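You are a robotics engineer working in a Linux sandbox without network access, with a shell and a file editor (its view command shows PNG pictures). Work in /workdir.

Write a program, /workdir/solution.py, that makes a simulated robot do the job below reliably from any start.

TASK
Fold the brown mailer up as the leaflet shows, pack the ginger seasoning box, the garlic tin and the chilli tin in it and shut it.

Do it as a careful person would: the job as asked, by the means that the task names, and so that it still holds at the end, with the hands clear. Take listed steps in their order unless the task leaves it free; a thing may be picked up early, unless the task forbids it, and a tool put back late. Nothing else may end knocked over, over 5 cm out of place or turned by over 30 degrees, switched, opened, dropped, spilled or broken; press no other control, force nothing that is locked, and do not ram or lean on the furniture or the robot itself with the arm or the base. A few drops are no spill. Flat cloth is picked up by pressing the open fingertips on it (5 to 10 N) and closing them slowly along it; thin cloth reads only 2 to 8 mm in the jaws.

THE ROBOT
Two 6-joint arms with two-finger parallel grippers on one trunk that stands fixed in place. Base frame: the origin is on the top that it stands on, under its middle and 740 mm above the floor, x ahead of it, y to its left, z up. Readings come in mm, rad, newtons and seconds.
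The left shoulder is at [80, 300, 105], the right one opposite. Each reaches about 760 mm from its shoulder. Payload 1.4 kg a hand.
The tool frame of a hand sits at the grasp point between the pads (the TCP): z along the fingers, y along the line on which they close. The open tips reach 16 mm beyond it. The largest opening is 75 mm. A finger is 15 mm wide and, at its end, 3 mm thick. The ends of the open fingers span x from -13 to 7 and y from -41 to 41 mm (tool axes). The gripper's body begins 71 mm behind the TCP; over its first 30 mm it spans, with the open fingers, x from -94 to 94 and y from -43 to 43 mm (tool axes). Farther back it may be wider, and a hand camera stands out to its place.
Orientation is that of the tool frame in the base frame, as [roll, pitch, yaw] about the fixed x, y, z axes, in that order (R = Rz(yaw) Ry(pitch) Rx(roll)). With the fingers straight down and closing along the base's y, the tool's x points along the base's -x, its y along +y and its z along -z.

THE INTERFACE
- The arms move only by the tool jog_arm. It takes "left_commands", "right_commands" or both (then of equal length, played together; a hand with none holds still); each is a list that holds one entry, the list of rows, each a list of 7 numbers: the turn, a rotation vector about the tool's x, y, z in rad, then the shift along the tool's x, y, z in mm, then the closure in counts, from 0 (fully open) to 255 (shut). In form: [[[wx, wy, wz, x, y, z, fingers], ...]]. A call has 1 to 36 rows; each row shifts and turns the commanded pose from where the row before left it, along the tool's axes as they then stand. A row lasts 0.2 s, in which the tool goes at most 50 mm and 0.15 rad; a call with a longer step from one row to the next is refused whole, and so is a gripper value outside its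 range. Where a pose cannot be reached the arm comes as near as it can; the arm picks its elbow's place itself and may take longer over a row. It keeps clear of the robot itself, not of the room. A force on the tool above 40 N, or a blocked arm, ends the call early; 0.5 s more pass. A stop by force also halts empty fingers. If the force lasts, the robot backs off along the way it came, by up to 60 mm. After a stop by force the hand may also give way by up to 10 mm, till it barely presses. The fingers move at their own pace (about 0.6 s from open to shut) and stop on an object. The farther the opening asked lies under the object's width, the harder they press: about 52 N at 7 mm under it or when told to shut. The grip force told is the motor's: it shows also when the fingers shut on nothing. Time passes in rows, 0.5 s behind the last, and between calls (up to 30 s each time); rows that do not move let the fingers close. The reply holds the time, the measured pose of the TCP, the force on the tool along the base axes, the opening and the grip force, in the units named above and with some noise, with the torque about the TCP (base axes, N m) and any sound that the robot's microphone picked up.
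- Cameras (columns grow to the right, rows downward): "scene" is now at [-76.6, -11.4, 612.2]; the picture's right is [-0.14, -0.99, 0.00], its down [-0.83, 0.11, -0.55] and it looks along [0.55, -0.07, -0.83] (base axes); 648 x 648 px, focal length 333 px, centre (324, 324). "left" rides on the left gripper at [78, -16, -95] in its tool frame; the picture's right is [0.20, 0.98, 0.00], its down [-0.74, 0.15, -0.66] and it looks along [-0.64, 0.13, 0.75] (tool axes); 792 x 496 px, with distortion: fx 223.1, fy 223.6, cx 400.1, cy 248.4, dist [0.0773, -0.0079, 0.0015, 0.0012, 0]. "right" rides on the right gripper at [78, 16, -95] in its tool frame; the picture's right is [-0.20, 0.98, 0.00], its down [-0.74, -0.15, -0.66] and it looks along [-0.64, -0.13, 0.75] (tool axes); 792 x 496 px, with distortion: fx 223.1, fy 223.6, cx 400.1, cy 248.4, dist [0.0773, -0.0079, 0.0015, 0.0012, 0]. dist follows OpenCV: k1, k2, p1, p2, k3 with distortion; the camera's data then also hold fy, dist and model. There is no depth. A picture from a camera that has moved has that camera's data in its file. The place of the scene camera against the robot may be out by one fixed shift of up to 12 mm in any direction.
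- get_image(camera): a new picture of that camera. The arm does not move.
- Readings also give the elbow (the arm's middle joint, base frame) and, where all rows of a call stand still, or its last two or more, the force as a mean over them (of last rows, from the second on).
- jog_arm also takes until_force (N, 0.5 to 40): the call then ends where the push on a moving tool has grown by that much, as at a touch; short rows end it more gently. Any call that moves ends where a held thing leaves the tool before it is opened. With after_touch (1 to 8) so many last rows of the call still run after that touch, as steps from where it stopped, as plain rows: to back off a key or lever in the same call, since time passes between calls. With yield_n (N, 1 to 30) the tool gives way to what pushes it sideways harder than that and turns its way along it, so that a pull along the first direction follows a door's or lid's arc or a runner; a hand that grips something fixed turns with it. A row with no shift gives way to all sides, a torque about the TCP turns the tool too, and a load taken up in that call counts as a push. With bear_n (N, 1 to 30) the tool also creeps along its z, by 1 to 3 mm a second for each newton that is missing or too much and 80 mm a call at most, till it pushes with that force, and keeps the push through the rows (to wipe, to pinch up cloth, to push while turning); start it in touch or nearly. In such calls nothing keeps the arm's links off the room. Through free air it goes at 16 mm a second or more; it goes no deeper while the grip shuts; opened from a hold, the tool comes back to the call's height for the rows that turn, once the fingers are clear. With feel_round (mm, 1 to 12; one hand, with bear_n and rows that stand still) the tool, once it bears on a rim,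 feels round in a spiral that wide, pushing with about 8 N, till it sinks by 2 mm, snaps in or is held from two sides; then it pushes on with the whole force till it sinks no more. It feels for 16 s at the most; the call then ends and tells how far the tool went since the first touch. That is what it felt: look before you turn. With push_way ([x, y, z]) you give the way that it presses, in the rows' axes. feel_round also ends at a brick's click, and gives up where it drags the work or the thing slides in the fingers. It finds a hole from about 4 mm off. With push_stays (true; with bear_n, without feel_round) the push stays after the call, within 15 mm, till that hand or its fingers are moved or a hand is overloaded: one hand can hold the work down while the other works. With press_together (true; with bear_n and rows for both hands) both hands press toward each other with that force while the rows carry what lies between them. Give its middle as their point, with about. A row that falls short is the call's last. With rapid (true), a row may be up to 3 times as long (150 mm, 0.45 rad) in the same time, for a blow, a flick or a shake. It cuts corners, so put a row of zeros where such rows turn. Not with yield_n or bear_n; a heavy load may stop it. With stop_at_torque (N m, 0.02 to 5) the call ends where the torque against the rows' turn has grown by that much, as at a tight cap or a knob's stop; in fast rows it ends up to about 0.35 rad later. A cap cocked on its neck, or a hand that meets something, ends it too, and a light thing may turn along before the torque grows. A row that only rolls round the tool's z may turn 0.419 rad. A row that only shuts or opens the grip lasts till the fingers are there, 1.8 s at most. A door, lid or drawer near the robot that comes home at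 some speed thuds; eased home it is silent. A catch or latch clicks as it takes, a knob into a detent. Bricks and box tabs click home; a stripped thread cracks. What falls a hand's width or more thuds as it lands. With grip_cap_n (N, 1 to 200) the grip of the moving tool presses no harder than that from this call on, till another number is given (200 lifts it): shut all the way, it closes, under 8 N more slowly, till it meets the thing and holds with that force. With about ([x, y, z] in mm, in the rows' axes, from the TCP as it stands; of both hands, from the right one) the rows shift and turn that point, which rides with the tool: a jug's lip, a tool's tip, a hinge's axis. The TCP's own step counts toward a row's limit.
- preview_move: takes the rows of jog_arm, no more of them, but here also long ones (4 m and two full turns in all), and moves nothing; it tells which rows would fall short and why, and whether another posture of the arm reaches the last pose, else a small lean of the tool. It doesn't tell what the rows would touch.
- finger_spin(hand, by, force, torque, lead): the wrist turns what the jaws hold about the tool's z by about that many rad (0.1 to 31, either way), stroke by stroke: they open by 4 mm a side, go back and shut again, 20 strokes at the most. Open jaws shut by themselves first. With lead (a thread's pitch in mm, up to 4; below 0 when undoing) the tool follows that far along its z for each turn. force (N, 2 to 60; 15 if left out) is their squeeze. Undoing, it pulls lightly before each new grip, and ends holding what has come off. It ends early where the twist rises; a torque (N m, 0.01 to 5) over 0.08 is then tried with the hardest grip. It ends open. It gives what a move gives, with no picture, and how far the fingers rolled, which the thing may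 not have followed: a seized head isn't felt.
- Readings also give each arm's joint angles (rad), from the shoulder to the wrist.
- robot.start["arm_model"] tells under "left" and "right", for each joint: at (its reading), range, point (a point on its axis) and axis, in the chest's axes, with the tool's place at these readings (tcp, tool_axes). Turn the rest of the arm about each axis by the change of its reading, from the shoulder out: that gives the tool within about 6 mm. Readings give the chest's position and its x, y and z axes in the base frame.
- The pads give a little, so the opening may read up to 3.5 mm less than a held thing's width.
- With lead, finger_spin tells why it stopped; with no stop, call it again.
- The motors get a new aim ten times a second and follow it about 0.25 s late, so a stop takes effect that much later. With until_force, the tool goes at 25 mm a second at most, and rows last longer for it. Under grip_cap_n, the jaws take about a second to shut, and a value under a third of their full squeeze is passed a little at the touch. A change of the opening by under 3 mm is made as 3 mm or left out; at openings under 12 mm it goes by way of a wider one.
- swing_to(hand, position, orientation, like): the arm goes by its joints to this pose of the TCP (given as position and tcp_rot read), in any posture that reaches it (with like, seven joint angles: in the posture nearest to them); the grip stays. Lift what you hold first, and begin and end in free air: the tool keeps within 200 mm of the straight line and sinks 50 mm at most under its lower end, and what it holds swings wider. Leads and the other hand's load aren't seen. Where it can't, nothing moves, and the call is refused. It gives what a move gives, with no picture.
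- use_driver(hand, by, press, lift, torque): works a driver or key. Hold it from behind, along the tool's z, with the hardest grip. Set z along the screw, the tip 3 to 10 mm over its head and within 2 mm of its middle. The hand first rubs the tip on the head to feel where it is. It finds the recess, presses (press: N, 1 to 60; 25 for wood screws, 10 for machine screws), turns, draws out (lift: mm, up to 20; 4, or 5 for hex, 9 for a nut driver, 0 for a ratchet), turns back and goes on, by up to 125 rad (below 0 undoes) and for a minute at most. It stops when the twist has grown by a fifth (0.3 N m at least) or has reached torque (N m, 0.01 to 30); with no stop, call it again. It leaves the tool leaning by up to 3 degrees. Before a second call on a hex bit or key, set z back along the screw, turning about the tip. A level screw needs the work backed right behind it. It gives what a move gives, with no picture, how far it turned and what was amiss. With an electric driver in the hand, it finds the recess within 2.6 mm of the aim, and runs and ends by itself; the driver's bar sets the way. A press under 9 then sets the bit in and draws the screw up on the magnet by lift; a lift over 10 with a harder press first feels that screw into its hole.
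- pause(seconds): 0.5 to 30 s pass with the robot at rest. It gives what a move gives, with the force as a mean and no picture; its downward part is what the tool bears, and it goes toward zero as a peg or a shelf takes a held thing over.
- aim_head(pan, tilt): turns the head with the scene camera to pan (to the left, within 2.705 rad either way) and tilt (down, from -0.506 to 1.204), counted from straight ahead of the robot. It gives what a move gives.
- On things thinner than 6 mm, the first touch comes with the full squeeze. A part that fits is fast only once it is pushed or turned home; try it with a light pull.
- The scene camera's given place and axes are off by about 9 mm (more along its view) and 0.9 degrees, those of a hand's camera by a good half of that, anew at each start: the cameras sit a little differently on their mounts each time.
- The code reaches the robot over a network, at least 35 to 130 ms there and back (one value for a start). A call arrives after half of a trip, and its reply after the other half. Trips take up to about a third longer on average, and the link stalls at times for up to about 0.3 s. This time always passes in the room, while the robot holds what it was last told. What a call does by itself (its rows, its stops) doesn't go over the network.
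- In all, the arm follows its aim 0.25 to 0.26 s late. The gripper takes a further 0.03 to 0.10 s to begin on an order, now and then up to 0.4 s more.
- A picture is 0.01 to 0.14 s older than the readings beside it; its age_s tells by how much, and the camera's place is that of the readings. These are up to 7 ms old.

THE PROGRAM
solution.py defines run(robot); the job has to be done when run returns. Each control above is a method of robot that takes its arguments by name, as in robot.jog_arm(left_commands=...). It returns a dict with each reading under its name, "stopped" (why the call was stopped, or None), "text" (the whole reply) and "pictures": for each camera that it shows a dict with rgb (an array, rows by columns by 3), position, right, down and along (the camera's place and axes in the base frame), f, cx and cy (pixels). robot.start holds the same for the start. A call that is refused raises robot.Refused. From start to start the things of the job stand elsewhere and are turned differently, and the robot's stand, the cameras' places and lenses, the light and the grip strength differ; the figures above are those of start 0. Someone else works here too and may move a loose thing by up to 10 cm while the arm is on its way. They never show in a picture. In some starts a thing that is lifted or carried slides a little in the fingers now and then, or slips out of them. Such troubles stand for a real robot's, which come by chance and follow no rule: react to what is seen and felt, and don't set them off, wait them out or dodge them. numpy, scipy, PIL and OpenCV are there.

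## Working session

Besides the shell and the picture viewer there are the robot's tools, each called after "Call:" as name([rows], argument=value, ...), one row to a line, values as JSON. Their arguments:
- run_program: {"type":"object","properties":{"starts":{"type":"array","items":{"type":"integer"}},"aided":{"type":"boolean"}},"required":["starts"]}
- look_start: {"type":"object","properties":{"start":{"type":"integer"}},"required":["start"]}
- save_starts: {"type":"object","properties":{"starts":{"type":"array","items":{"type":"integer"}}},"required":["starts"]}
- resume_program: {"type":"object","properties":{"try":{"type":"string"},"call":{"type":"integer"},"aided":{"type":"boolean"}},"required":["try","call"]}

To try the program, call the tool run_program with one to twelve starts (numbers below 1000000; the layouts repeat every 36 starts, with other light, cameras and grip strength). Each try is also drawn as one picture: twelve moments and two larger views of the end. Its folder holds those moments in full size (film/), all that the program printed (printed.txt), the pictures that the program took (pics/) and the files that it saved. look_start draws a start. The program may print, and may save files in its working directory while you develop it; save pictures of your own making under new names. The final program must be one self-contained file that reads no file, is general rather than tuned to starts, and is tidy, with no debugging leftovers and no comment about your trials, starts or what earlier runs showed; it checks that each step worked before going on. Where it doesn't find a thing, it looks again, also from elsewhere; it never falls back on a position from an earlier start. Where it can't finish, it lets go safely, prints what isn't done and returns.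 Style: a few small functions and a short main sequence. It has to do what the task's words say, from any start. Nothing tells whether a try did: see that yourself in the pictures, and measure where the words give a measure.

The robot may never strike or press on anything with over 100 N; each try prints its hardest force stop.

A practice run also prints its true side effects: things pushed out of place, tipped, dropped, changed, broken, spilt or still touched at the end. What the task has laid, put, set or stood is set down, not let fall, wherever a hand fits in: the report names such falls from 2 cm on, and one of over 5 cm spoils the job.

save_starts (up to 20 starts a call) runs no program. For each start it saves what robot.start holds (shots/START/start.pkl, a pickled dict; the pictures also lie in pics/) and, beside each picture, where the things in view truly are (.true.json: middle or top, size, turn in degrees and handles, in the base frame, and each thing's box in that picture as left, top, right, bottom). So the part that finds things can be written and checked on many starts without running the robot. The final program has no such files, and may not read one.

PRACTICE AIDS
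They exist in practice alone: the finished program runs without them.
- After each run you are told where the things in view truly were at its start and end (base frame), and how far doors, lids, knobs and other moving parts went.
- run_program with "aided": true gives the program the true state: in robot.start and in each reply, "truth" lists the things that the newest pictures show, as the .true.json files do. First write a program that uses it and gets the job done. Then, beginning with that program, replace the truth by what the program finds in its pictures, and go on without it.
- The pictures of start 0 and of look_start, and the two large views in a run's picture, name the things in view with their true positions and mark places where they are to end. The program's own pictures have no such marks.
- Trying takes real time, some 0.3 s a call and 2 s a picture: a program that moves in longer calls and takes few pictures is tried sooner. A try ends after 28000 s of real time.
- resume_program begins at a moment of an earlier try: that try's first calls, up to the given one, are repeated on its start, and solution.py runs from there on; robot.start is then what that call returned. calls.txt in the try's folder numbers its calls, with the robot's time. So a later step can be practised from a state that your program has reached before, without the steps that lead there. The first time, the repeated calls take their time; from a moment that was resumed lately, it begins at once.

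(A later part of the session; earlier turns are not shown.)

View /workdir/out/m0.png

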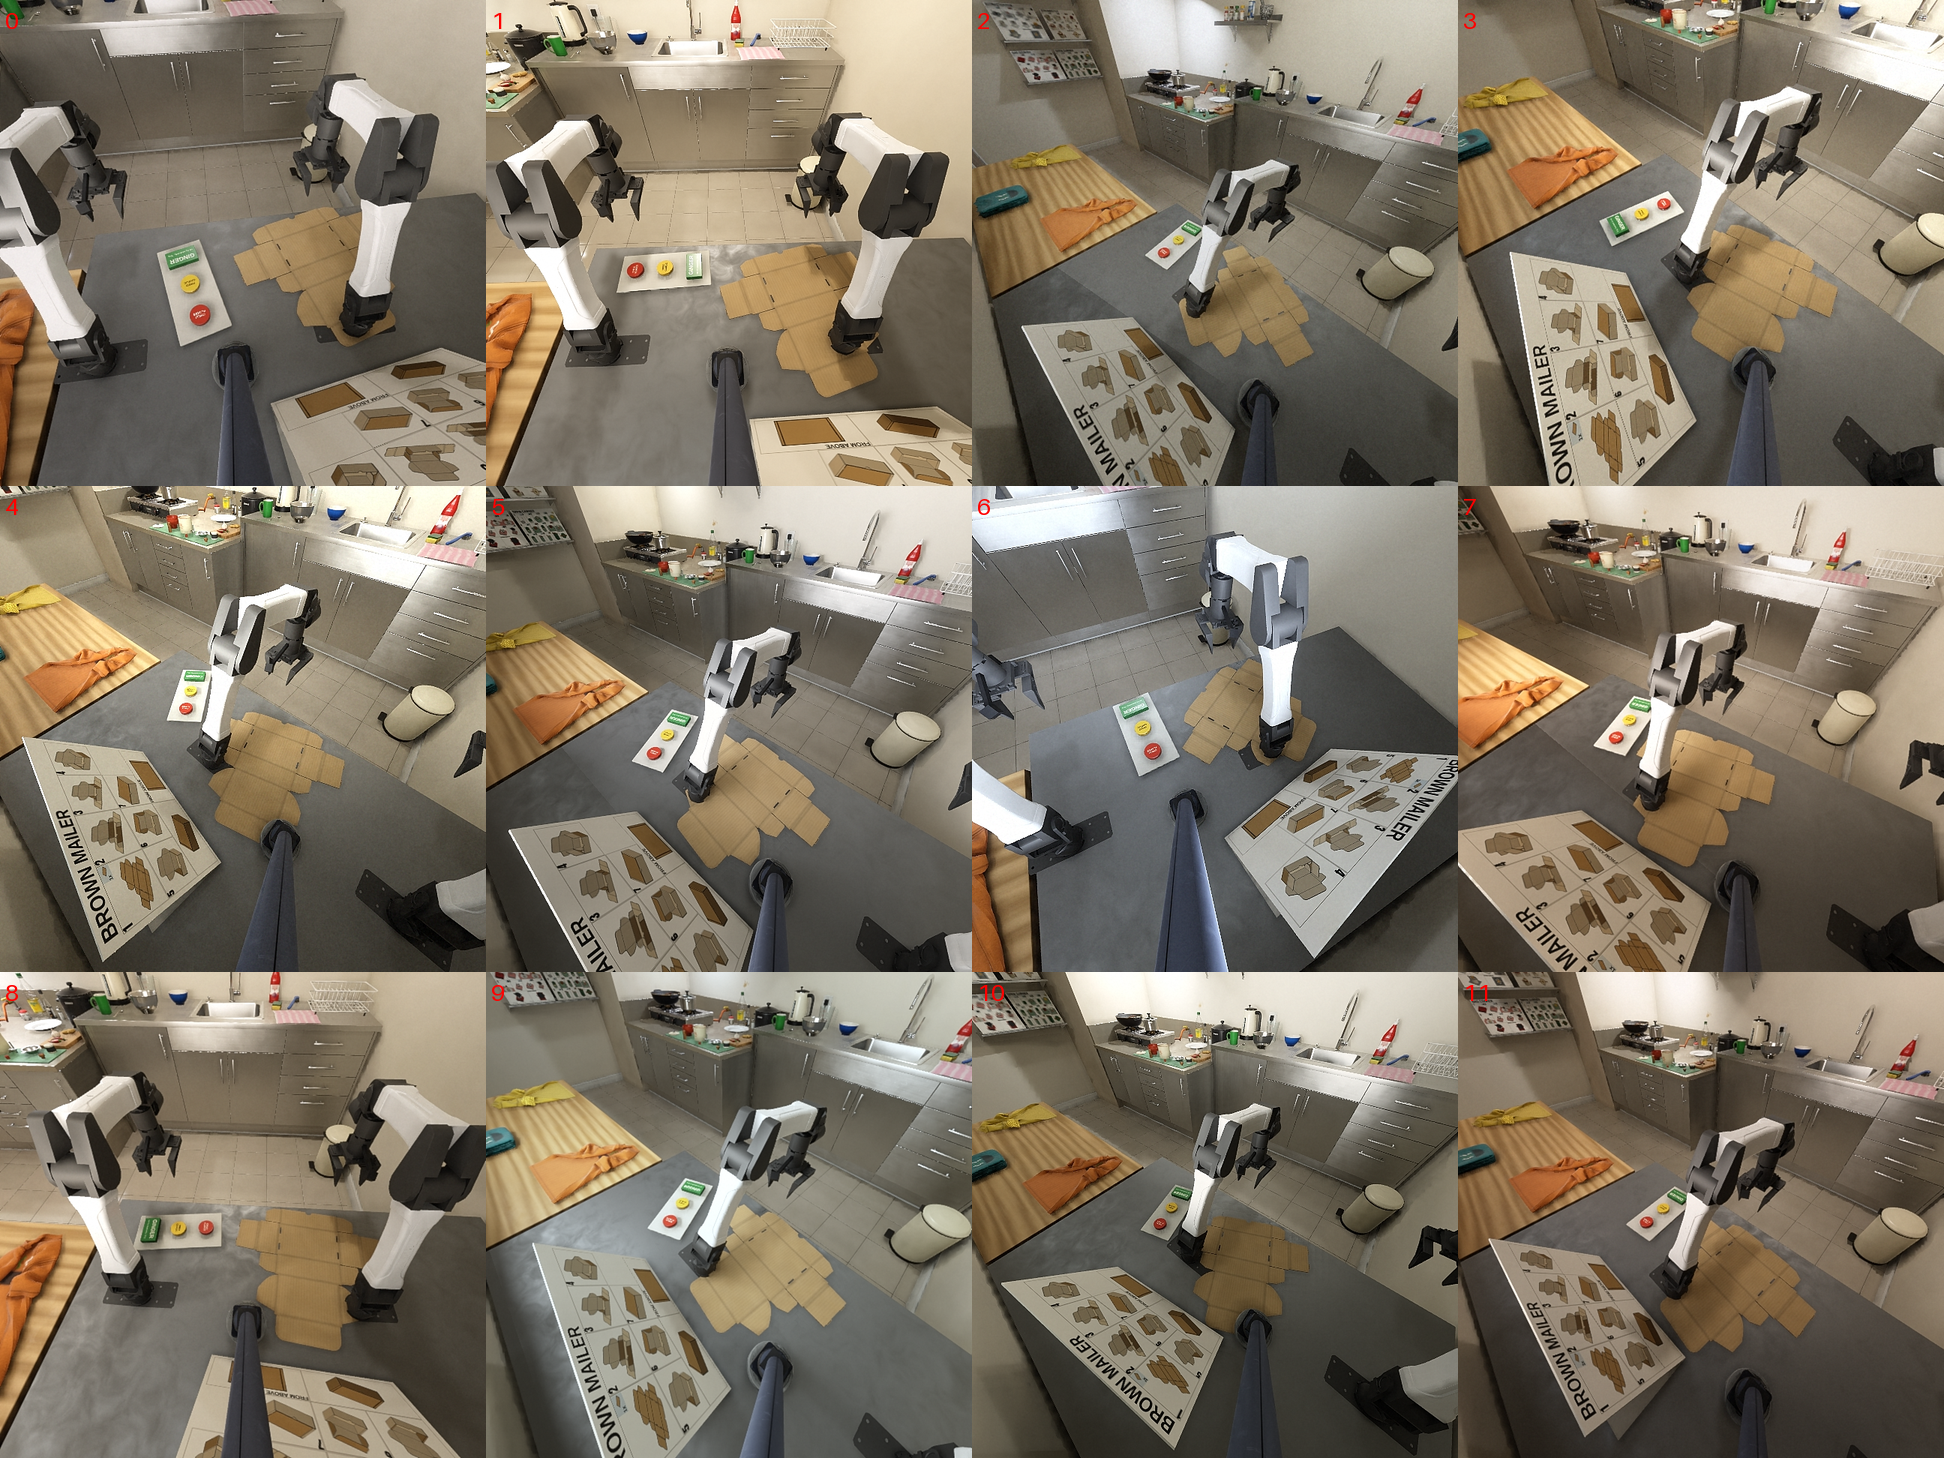

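View /workdir/out/m1.png

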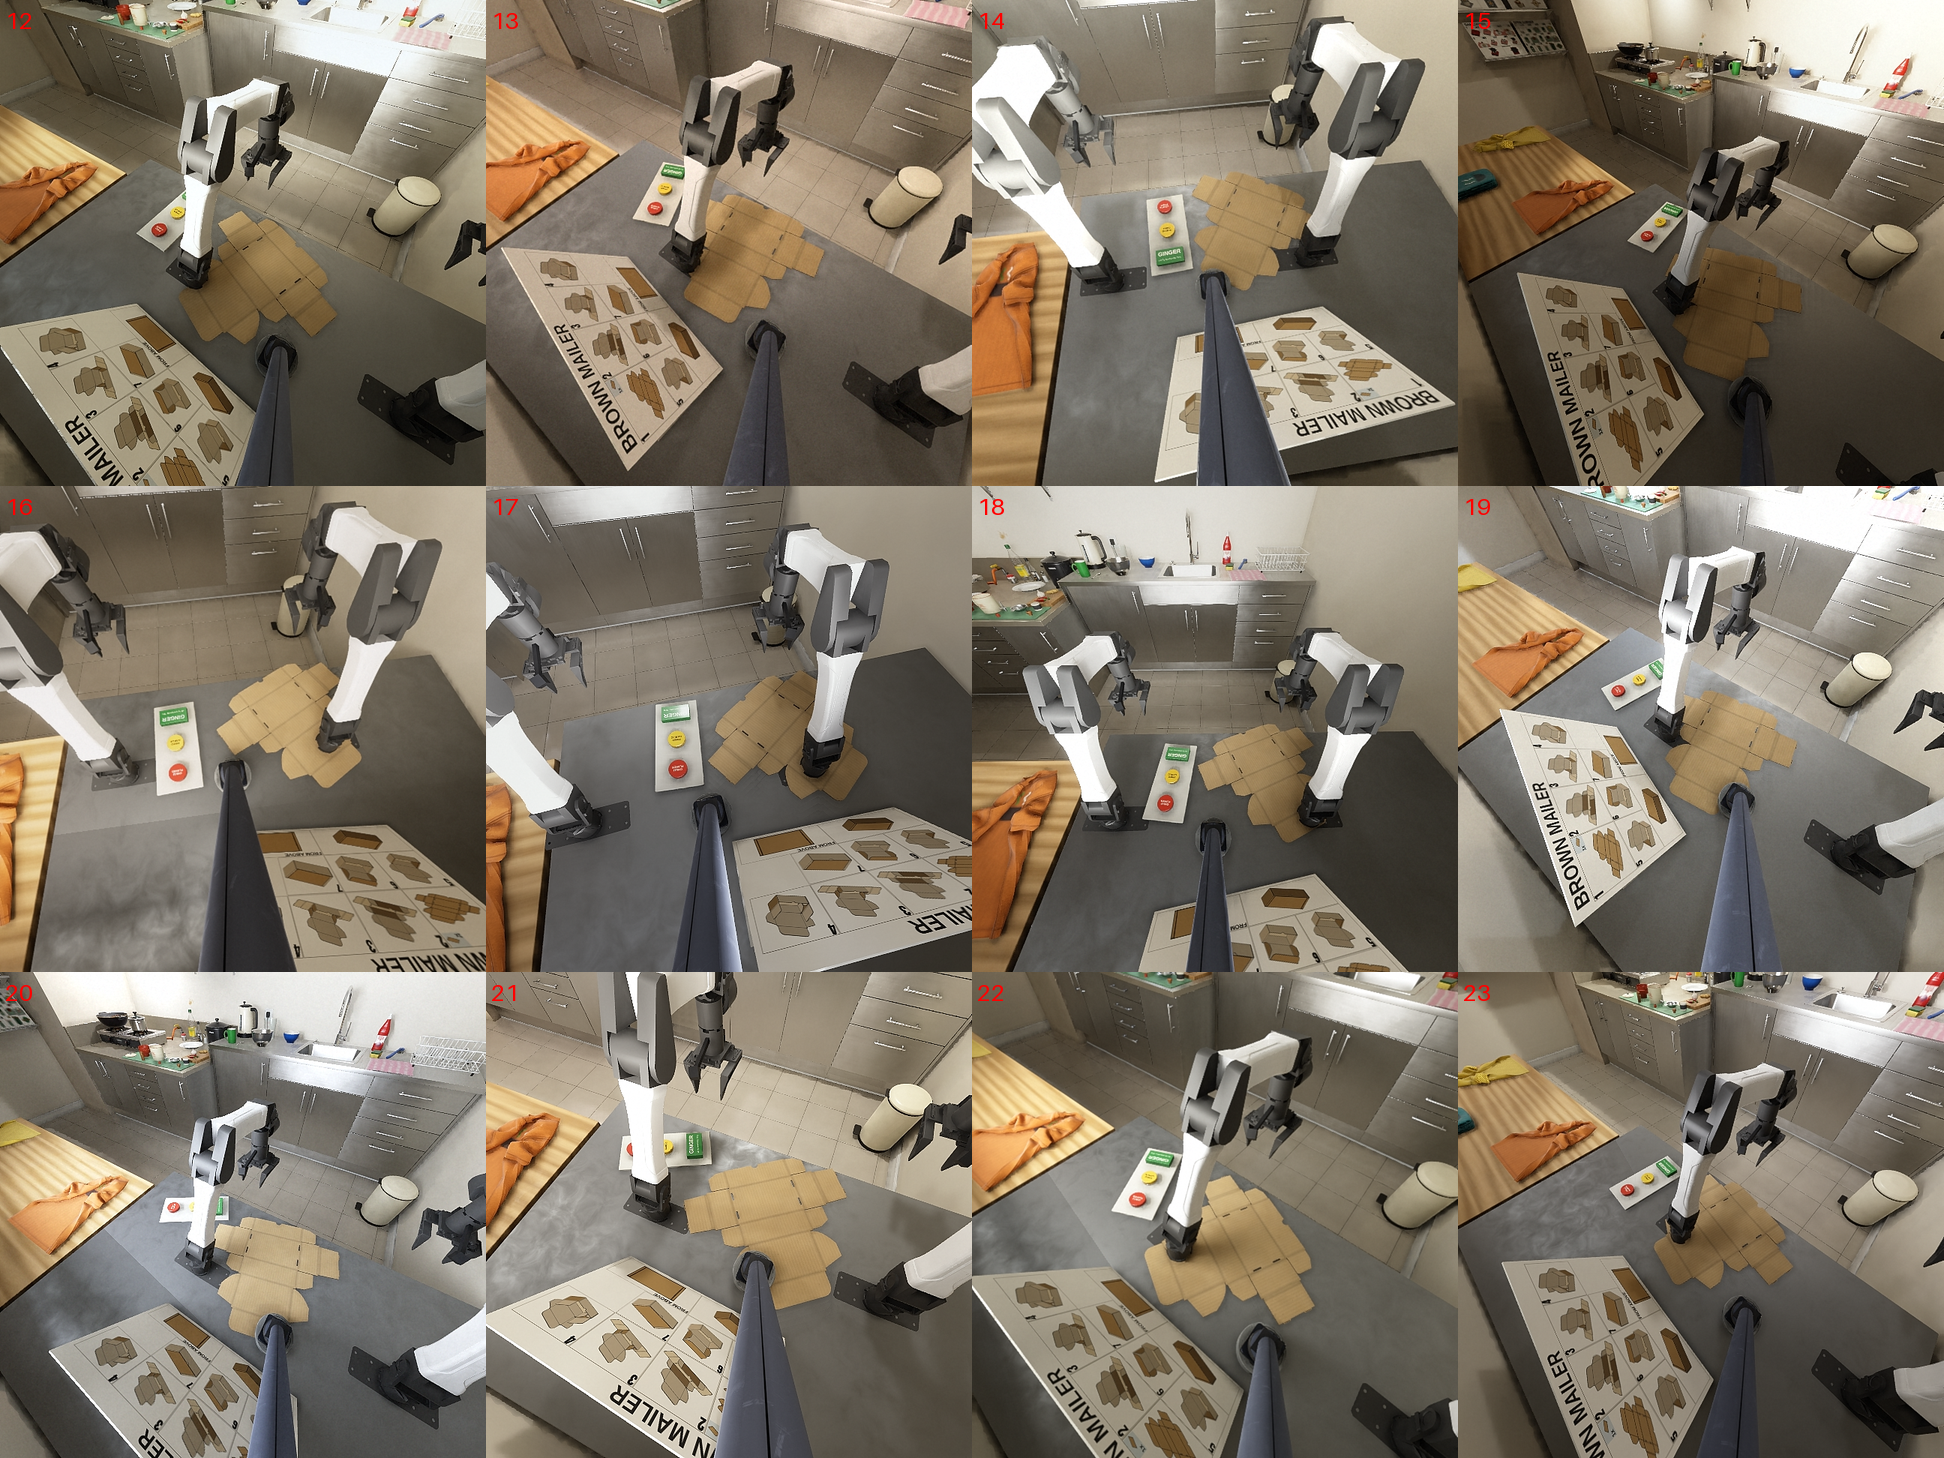

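View /workdir/out/m2.png

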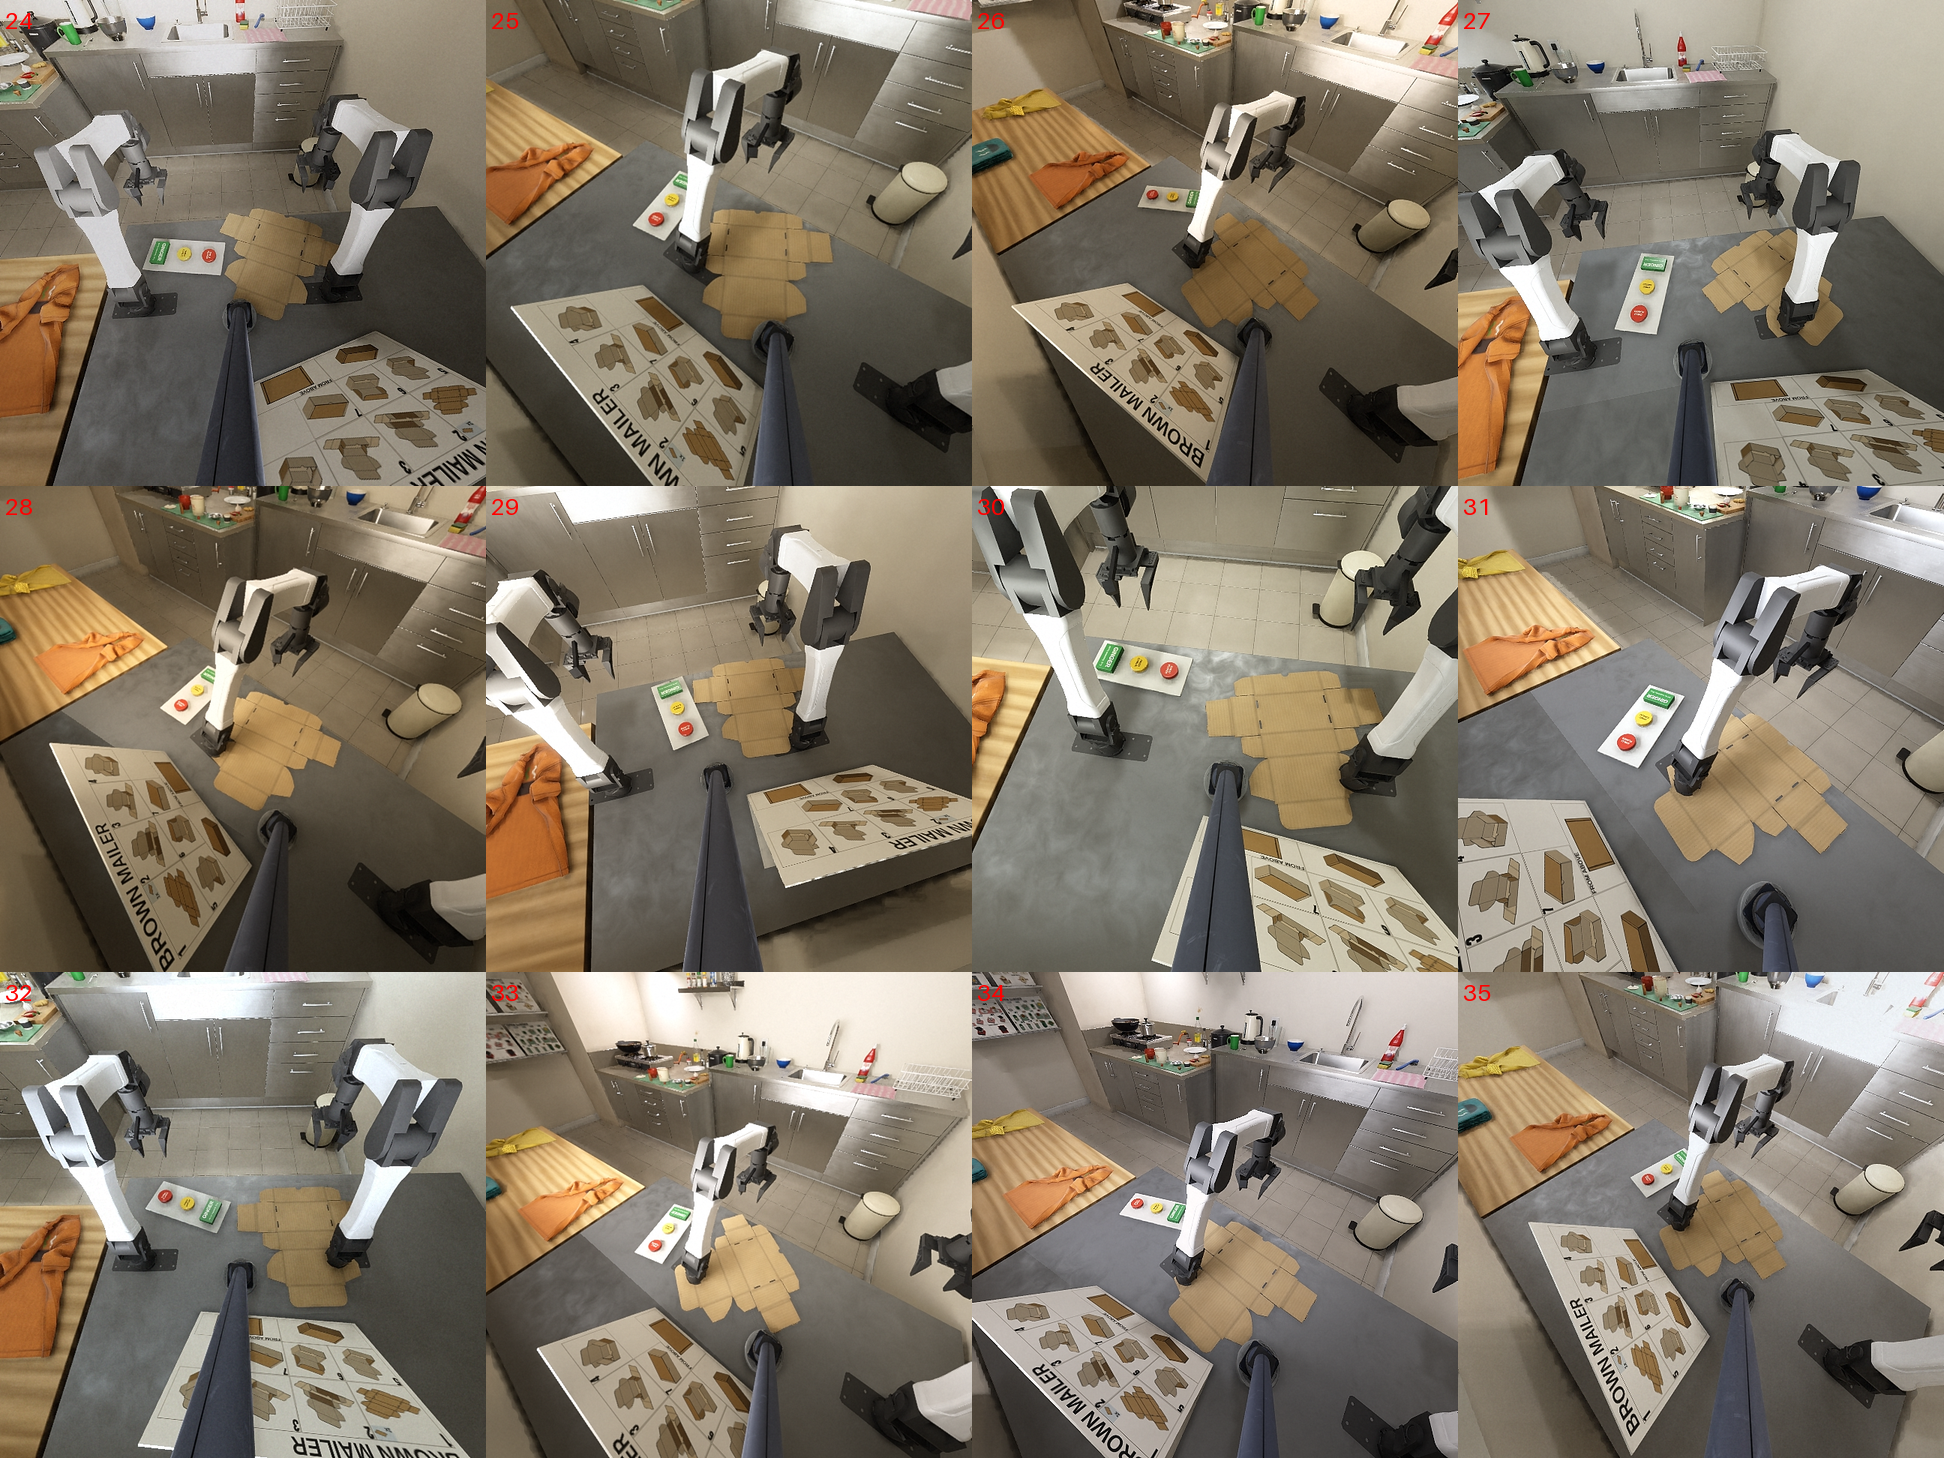

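```bash
cd /workdir; cat > solution.py <<'E'
import json, numpy as np
def run(robot):
    print(json.dumps(robot.start.get('truth'), default=str))
    print(dir(robot))
    seen={}
    for pan,tilt in [(0.0,1.2),(1.2,1.2),(2.0,1.2),(2.6,1.1),(-2.6,1.1),(-1.2,1.2)]:
        r=robot.aim_head(pan=pan,tilt=tilt)
        print(r['text'])
        print(list(r.keys()), list(r['pictures'].keys()))
        r=robot.get_image(camera='scene')
        print(r['text'])
        for t in r.get('truth',[]):
            seen[t['name']]=t
    for t in seen.values(): print(t)
E
```

```text
(no output)
```

Call:
run_program(starts=[31], aided=true)

```text
start 31: the program ran to its end; ended at 15 s after 12 calls; force stops 0; side effects: none; picture: runs/003_start31/film.png
truly, at the start (base frame, mm): brown mailer middle [238.0, 214.0, 2.0], turned 86.0 degrees; ginger seasoning box middle [166.0, 572.0, 17.0], turned 116.0 degrees; brown mailer inside top [234.0, 215.0, 3.0], turned 86.0 degrees; garlic tin middle [85.0, 533.0, 17.0], turned 116.0 degrees; chilli tin middle [4.0, 493.0, 17.0], turned 116.0 degrees; brown mailer right front ear middle [333.0, 328.0, 2.0], turned to -0.0 degrees (shut 90.0, open 0.0); brown mailer front wall middle [326.0, 208.0, 2.0], turned to -0.0 degrees (shut 90.0, open 0.0); brown mailer right outer wall middle [247.0, 344.0, 2.0], turned to -0.0 degrees (shut 90.0, open 0.0); brown mailer right wall top middle [250.0, 379.0, 2.0], turned to 0.0 degrees (shut 90.0, open 0.0); brown mailer right inner wall middle [252.0, 413.0, 2.0], turned to 0.0 degrees (shut 90.0, open 0.0); brown mailer left front ear middle [317.0, 89.0, 2.0], turned to -0.0 degrees (shut 90.0, open 0.0); brown mailer back wall middle [150.0, 220.0, 2.0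], turned to -0.0 degrees (shut 90.0, open 0.0); brown mailer left outer wall middle [230.0, 85.0, 2.0], turned to -0.0 degrees (shut 90.0, open 0.0); brown mailer left wall top middle [227.0, 50.0, 2.0], turned to 0.0 degrees (shut 90.0, open 0.0); brown mailer left back ear middle [144.0, 101.0, 2.0], turned to 0.0 degrees (shut 90.0, open 0.0); brown mailer left inner wall middle [225.0, 16.0, 2.0], turned to 0.0 degrees (shut 90.0, open 0.0)
truly, at the end (base frame, mm): brown mailer middle [238.0, 214.0, 2.0], turned 86.0 degrees; brown mailer right front ear middle [333.0, 328.0, 2.0], turned to -0.0 degrees (shut 90.0, open 0.0); brown mailer front wall middle [326.0, 208.0, 2.0], turned to -0.0 degrees (shut 90.0, open 0.0); brown mailer right outer wall middle [247.0, 344.0, 2.0], turned to -0.0 degrees (shut 90.0, open 0.0); brown mailer right wall top middle [250.0, 379.0, 2.0], turned to 0.0 degrees (shut 90.0, open 0.0); brown mailer right inner wall middle [252.0, 413.0, 2.0], turned to 0.0 degrees (shut 90.0, open 0.0); brown mailer left front ear middle [317.0, 89.0, 2.0], turned to -0.0 degrees (shut 90.0, open 0.0); brown mailer back wall middle [150.0, 220.0, 2.0], turned to -0.0 degrees (shut 90.0, open 0.0); brown mailer left outer wall middle [230.0, 85.0, 2.0], turned to -0.0 degrees (shut 90.0, open 0.0); brown mailer left wall top middle [227.0, 50.0, 2.0], turned to 0.0 degrees (shut 90.0, open 0.0); brown mailer left back ear middle [144.0, 101.0, 2.0], turned to 0.0 degrees (shut 90.0, open 0.0); brown mailer left inner wall middle [225.0, 16.0, 2.0], turned to 0.0 degrees (shut 90.0, open 0.0); brown mailer lid middle [64.0, 226.0, 2.0], turned to -0.0 degrees (shut 90.0, open 0.0); brown mailer left lid wing middle [57.0, 116.0, 2.0],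 turned to 0.0 degrees (shut 90.0, open 0.0); brown mailer tuck flap middle [-18.0, 232.0, 2.0], turned to -0.0 degrees (shut 90.0, open 0.0)
truly, parts that move: brown mailer right front ear turns from 90 (shut) to 0 (open) degrees: -0 at the start, -0 to -0 on the way, -0 at the end; brown mailer front wall turns from 90 (shut) to 0 (open) degrees: -0 at the start, -0 to -0 on the way, -0 at the end; brown mailer right outer wall turns from 90 (shut) to 0 (open) degrees: -0 at the start, -0 to -0 on the way, -0 at the end; brown mailer right wall top turns from 90 (shut) to 0 (open) degrees: 0 at the start, 0 to 0 on the way, 0 at the end; brown mailer right inner wall turns from 90 (shut) to 0 (open) degrees: 0 at the start, 0 to 0 on the way, 0 at the end; brown mailer left front ear turns from 90 (shut) to 0 (open) degrees: -0 at the start, -0 to -0 on the way, -0 at the end; brown mailer back wall turns from 90 (shut) to 0 (open) degrees: -0 at the start, -0 to -0 on the way, -0 at the end; brown mailer left outer wall turns from 90 (shut) to 0 (open) degrees: -0 at the start, -0 to -0 on the way, -0 at the end
 [[254.0, 436.0, 2.0]], 'moves': 'turns', 'axis': [1.0, -0.07, 0.0], 'pivot': [250.0, 382.0, 2.0], 'now': 0.0, 'shut_open': [90.0, 0.0]}
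{'name': 'brown mailer left front ear', 'centre': [317.0, 89.0, 2.0], 'handles': [[311.0, 69.0, 2.0]], 'moves': 'turns', 'axis': [-1.0, 0.07, 0.0], 'pivot': [320.0, 113.0, 2.0], 'now': -0.0, 'shut_open': [90.0, 0.0]}
{'name': 'brown mailer right back ear', 'centre': [160.0, 340.0, 2.0], 'handles': [[165.0, 359.0, 2.0]], 'moves': 'turns', 'axis': [1.0, -0.07, 0.0], 'pivot': [156.0, 315.0, 2.0], 'now': 0.0, 'shut_open': [90.0, 0.0]}
{'name': 'brown mailer back wall', 'centre': [150.0, 220.0, 2.0], 'moves': 'turns', 'axis': [0.07, 1.0, 0.0], 'pivot': [182.0, 218.0, 2.0], 'now': -0.0, 'shut_open': [90.0, 0.0]}
{'name': 'brown mailer left outer wall', 'centre': [230.0, 85.0, 2.0], 'moves': 'turns', 'axis': [-1.0, 0.07, 0.0], 'pivot': [232.0, 116.0, 2.0], 'now': -0.0, 'shut_open': [90.0, 0.0]}
{'name': 'brown mailer left wall top', 'centre': [227.0, 50.0, 2.0], 'moves': 'turns', 'axis': [-1.0, 0.07, 0.0], 'pivot': [227.0, 53.0, 2.0], 'now': 0.0, 'shut_open': [90.0, 0.0]}
{'name': 'brown mailer left back ear', 'centre': [144.0, 101.0, 2.0], 'handles': [[146.0, 81.0, 2.0]], 'moves': 'turns', 'axis': [-1.0, 0.07, 0.0], 'pivot': [143.0, 126.0, 2.0], 'now': 0.0, 'shut_open': [90.0, 0.0]}
{'name': 'brown mailer left inner wall', 'centre': [225.0, 16.0, 2.0], 'handles': [[223.0, -8.0, 2.0]], 'moves': 'turns', 'axis': [-1.0, 0.07, 0.0], 'pivot': [227.0, 47.0, 2.0], 'now': 0.0, 'shut_open': [90.0, 0.0]}
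{'name': 'brown mailer right lid wing', 'centre': [72.0, 336.0, 2.0], 'handles': [[62.0, 360.0, 2.0]], 'moves': 'turns', 'axis': [1.0, -0.07, 0.0], 'pivot': [72.0, 313.0, 2.0], 'now': 0.0, 'shut_open': [90.0, 0.0]}
{'name': 'brown mailer lid', 'centre': [64.0, 226.0, 2.0], 'moves': 'turns', 'axis': [0.07, 1.0, 0.0], 'pivot': [119.0, 222.0, 2.0], 'now': -0.0, 'shut_open': [90.0, 0.0]}
{'name': 'brown mailer left lid wing', 'centre': [57.0, 116.0, 2.0], 'handles': [[44.0, 94.0, 2.0]], 'moves': 'turns', 'axis': [-1.0, 0.07, 0.0], 'pivot': [60.0, 139.0, 2.0], 'now': 0.0, 'shut_open': [90.0, 0.0]}
{'name': 'white prep board', 'centre': [85.0, 533.0, 4.0], 'size': [130.0, 280.0, 8.0], 'yaw': 116.0, 'tilt': 0, 'foot_top_z': [0.0, 8.0]}
{'name': 'brown mailer tuck flap', 'centre': [-18.0, 232.0, 2.0], 'handles': [[-38.0, 233.0, 2.0]], 'moves': 'turns', 'axis': [0.07, 1.0, 0.0], 'pivot': [10.0, 230.0, 2.0], 'now': -0.0, 'shut_open': [90.0, 0.0]}
```

```bash
cd /workdir; ls -R runs/003_start31; head -c 6000 runs/003_start31/printed.txt | tail -c 2500; cat runs/003_start31/calls.txt
```

```text
runs/003_start31:
calls.txt
film
film.png
pics
printed.txt
solution.py

runs/003_start31/film:
00_0s.png
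01_2s.png
02_2s.png
03_4s.png
04_6s.png
05_6s.png
06_8s.png
07_8s.png
08_12s.png
09_15s.png
10_15s.png
11_15s.png

runs/003_start31/pics:
000_left.json
000_left.png
000_right.json
000_right.png
000_scene.json
000_scene.png
002_scene.json
002_scene.png
004_scene.json
004_scene.png
006_scene.json
006_scene.png
008_scene.json
008_scene.png
010_scene.json
010_scene.png
012_scene.json
012_scene.png
force: 0.1
left_joint angles: [0.005, 0.433, 0.0, 1.279, 1.421, 1.562, 0.014]
left_elbow: [191.0, 299.0, 345.1]
right_position: [399.7, -296.8, 130.7]
right_tcp_rot: [3.133, 0.009, 3.132]
right_wrist_force: [0.0, -0.5, -0.2]
right_wrist_torque: [0.02, -0.02, 0.01]
right_finger_gap: 75.0
right_gripper_force: 0.0
right_joint angles: [0.003, 0.435, 0.0, 1.271, 1.429, 1.562, 0.012]
right_elbow: [191.0, -299.1, 345.0]
chest position: [0.0, 0.1, 105.0]
chest axes: [[1.0, 0.0, 0.0], [0.0, 1.0, 0.0], [0.0, 0.0, 1.0]]
head pan, tilt: [0.0, 1.199]
['stopped', 'text', 'clock', 'left_position', 'left_tcp_rot', 'left_wrist_force', 'left_wrist_torque', 'left_finger_gap', 'left_gripper_force', 'left_joint angles', 'left_elbow', 'right_position', 'right_tcp_rot', 'right_wrist_force', 'right_wrist_torque', 'right_finger_gap', 'right_gripper_force', 'right_joint angles', 'right_elbow', 'chest position', 'chest axes', 'head pan, tilt', 'truth', 'pictures'] []
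taken
clock: 4.0
left_position: [399.9, 296.1, 128.8]
left_tcp_rot: [-3.133, 0.009, -3.133]
left_wrist_force: [-0.4, 0.6, -0.3]
left_wrist_torque: [0.03, 0.0, 0.0]
left_finger_gap: 75.0
left_gripper_force: 0.0
left_joint angles: [0.005, 0.433, 0.0, 1.279, 1.421, 1.562, 0.014]
left_elbow: [191.0, 299.0, 345.1]
right_position: [399.7, -296.8, 130.7]
right_tcp_rot: [3.133, 0.009, 3.132]
right_wrist_force: [0.0, -0.8, -0.2]
right_wrist_torque: [0.02, 0.01, 0.01]
right_finger_gap: 75.0
right_gripper_force: 0.0
right_joint angles: [0.003, 0.435, 0.0, 1.271, 1.429, 1.562, 0.012]
right_elbow: [191.0, -299.1, 345.0]
chest position: [0.0, 0.1, 105.0]
chest axes: [[1.0, 0.0, 0.0], [0.0, 1.0, 0.0], [0.0, 0.0, 1.0]]
head pan, tilt: [1.201, 1.199]
['stopped', 'text', 'clock', 'left_position', 'left_tcp_rot', 'left_wrist_force', 'left_wrist_torque', 'left_finger_gap', 'left_gripper_force', 'left_joint angles', 'left_elbow', 'right_position', 'right_tcp_rot', 'right_wrist_force', 'right_wrist_torque', 'right_finger_gap', 'right_gripper_force', 'right_joint angles', 'right_elbow', 'chest position', 'chest axes', 'head pan, tilt', 'truth', 'pictures'] []
taken
clock: 5.8
left_position: [399.9, 296.1, 128.8]
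left_tcp_rot: [-3.133, 0.009, -3.133]
left_wrist_force: [0.0, 0.0, -0.4]
left_wrist_torque: [0.01, -0.03, 0.01]
left_finger_gap: 75.0
left_gripper_force: 0.0
left_joint angles: [0.005, 0.433, 0.0, 1.279, 1.421, 1.562, 0.014]
left_elbow: [191.0, 299.0, 345.1]
right_position: [399.7, -296.8, 130.7]
right_tcp_rot: [3.133, 0.007, 3.132]
r1 1.7 s aim_head
2 1.8 s get_image
3 4.0 s aim_head
4 4.1 s get_image
5 5.8 s aim_head
6 6.0 s get_image
7 7.5 s aim_head
8 7.6 s get_image
9 12.2 s aim_head
10 12.4 s get_image
11 14.4 s aim_head
12 14.6 s get_image
```

View /workdir/runs/003_start31/film.png

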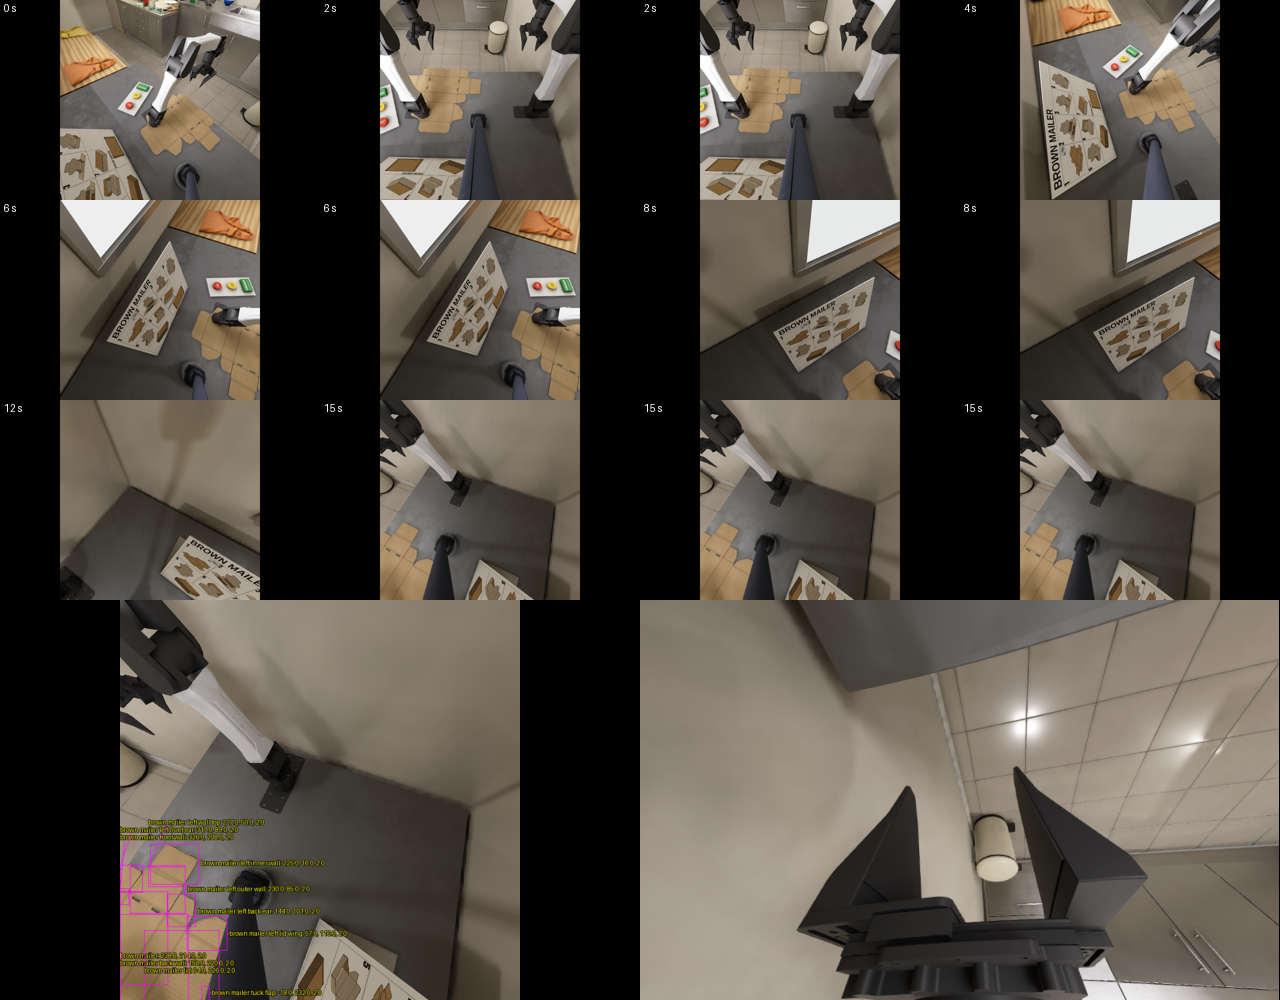

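```bash
cd /workdir; python3 -c "
from PIL import Image
a=Image.open('runs/003_start31/pics/004_scene.png').resize((1296,1296),Image.LANCZOS); a.save('out/a.png')"
```

```text
(no output)
```

View /workdir/out/a.png

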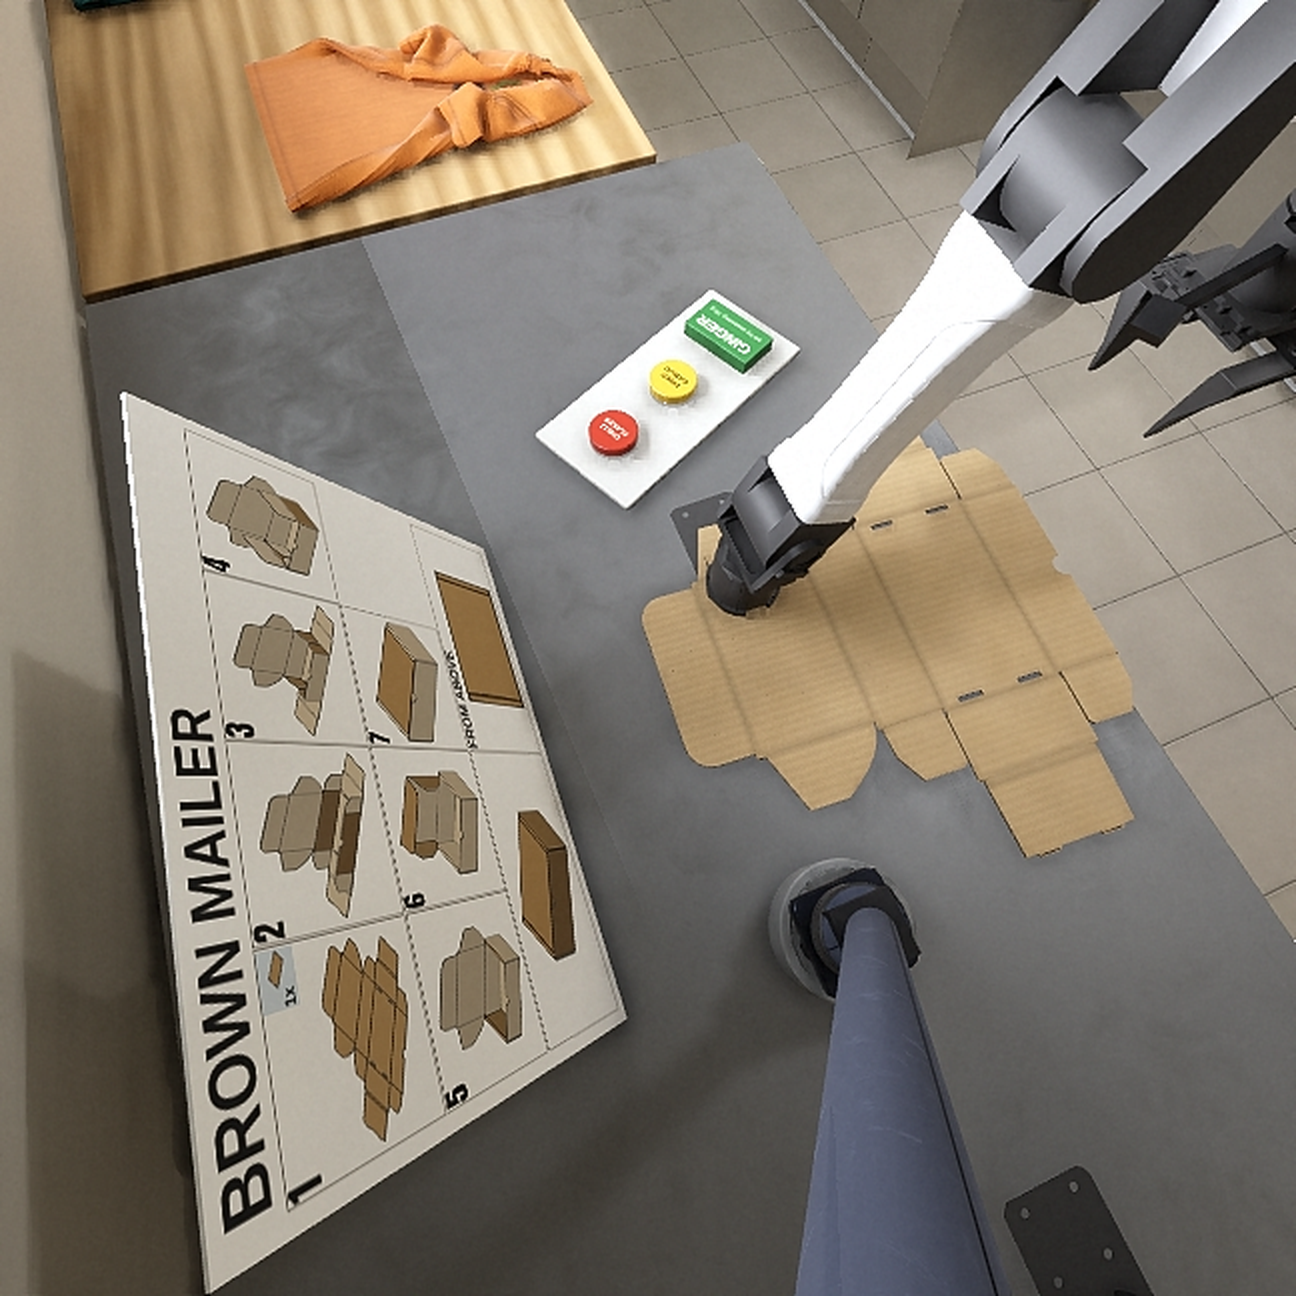

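```bash
cd /workdir; python3 -c "
import cv2, numpy as np
a=cv2.imread('runs/003_start31/pics/004_scene.png')
src=np.float32([[207,1293],[122,393],[484,547],[628,1018]])/2
W,H=1800,1300
M=cv2.getPerspectiveTransform(src,np.float32([[0,0],[W,0],[W,H],[0,H]]))
cv2.imwrite('out/a.png',cv2.warpPerspective(a,M,(W,H),flags=cv2.INTER_CUBIC))
"
```

```text
(no output)
```

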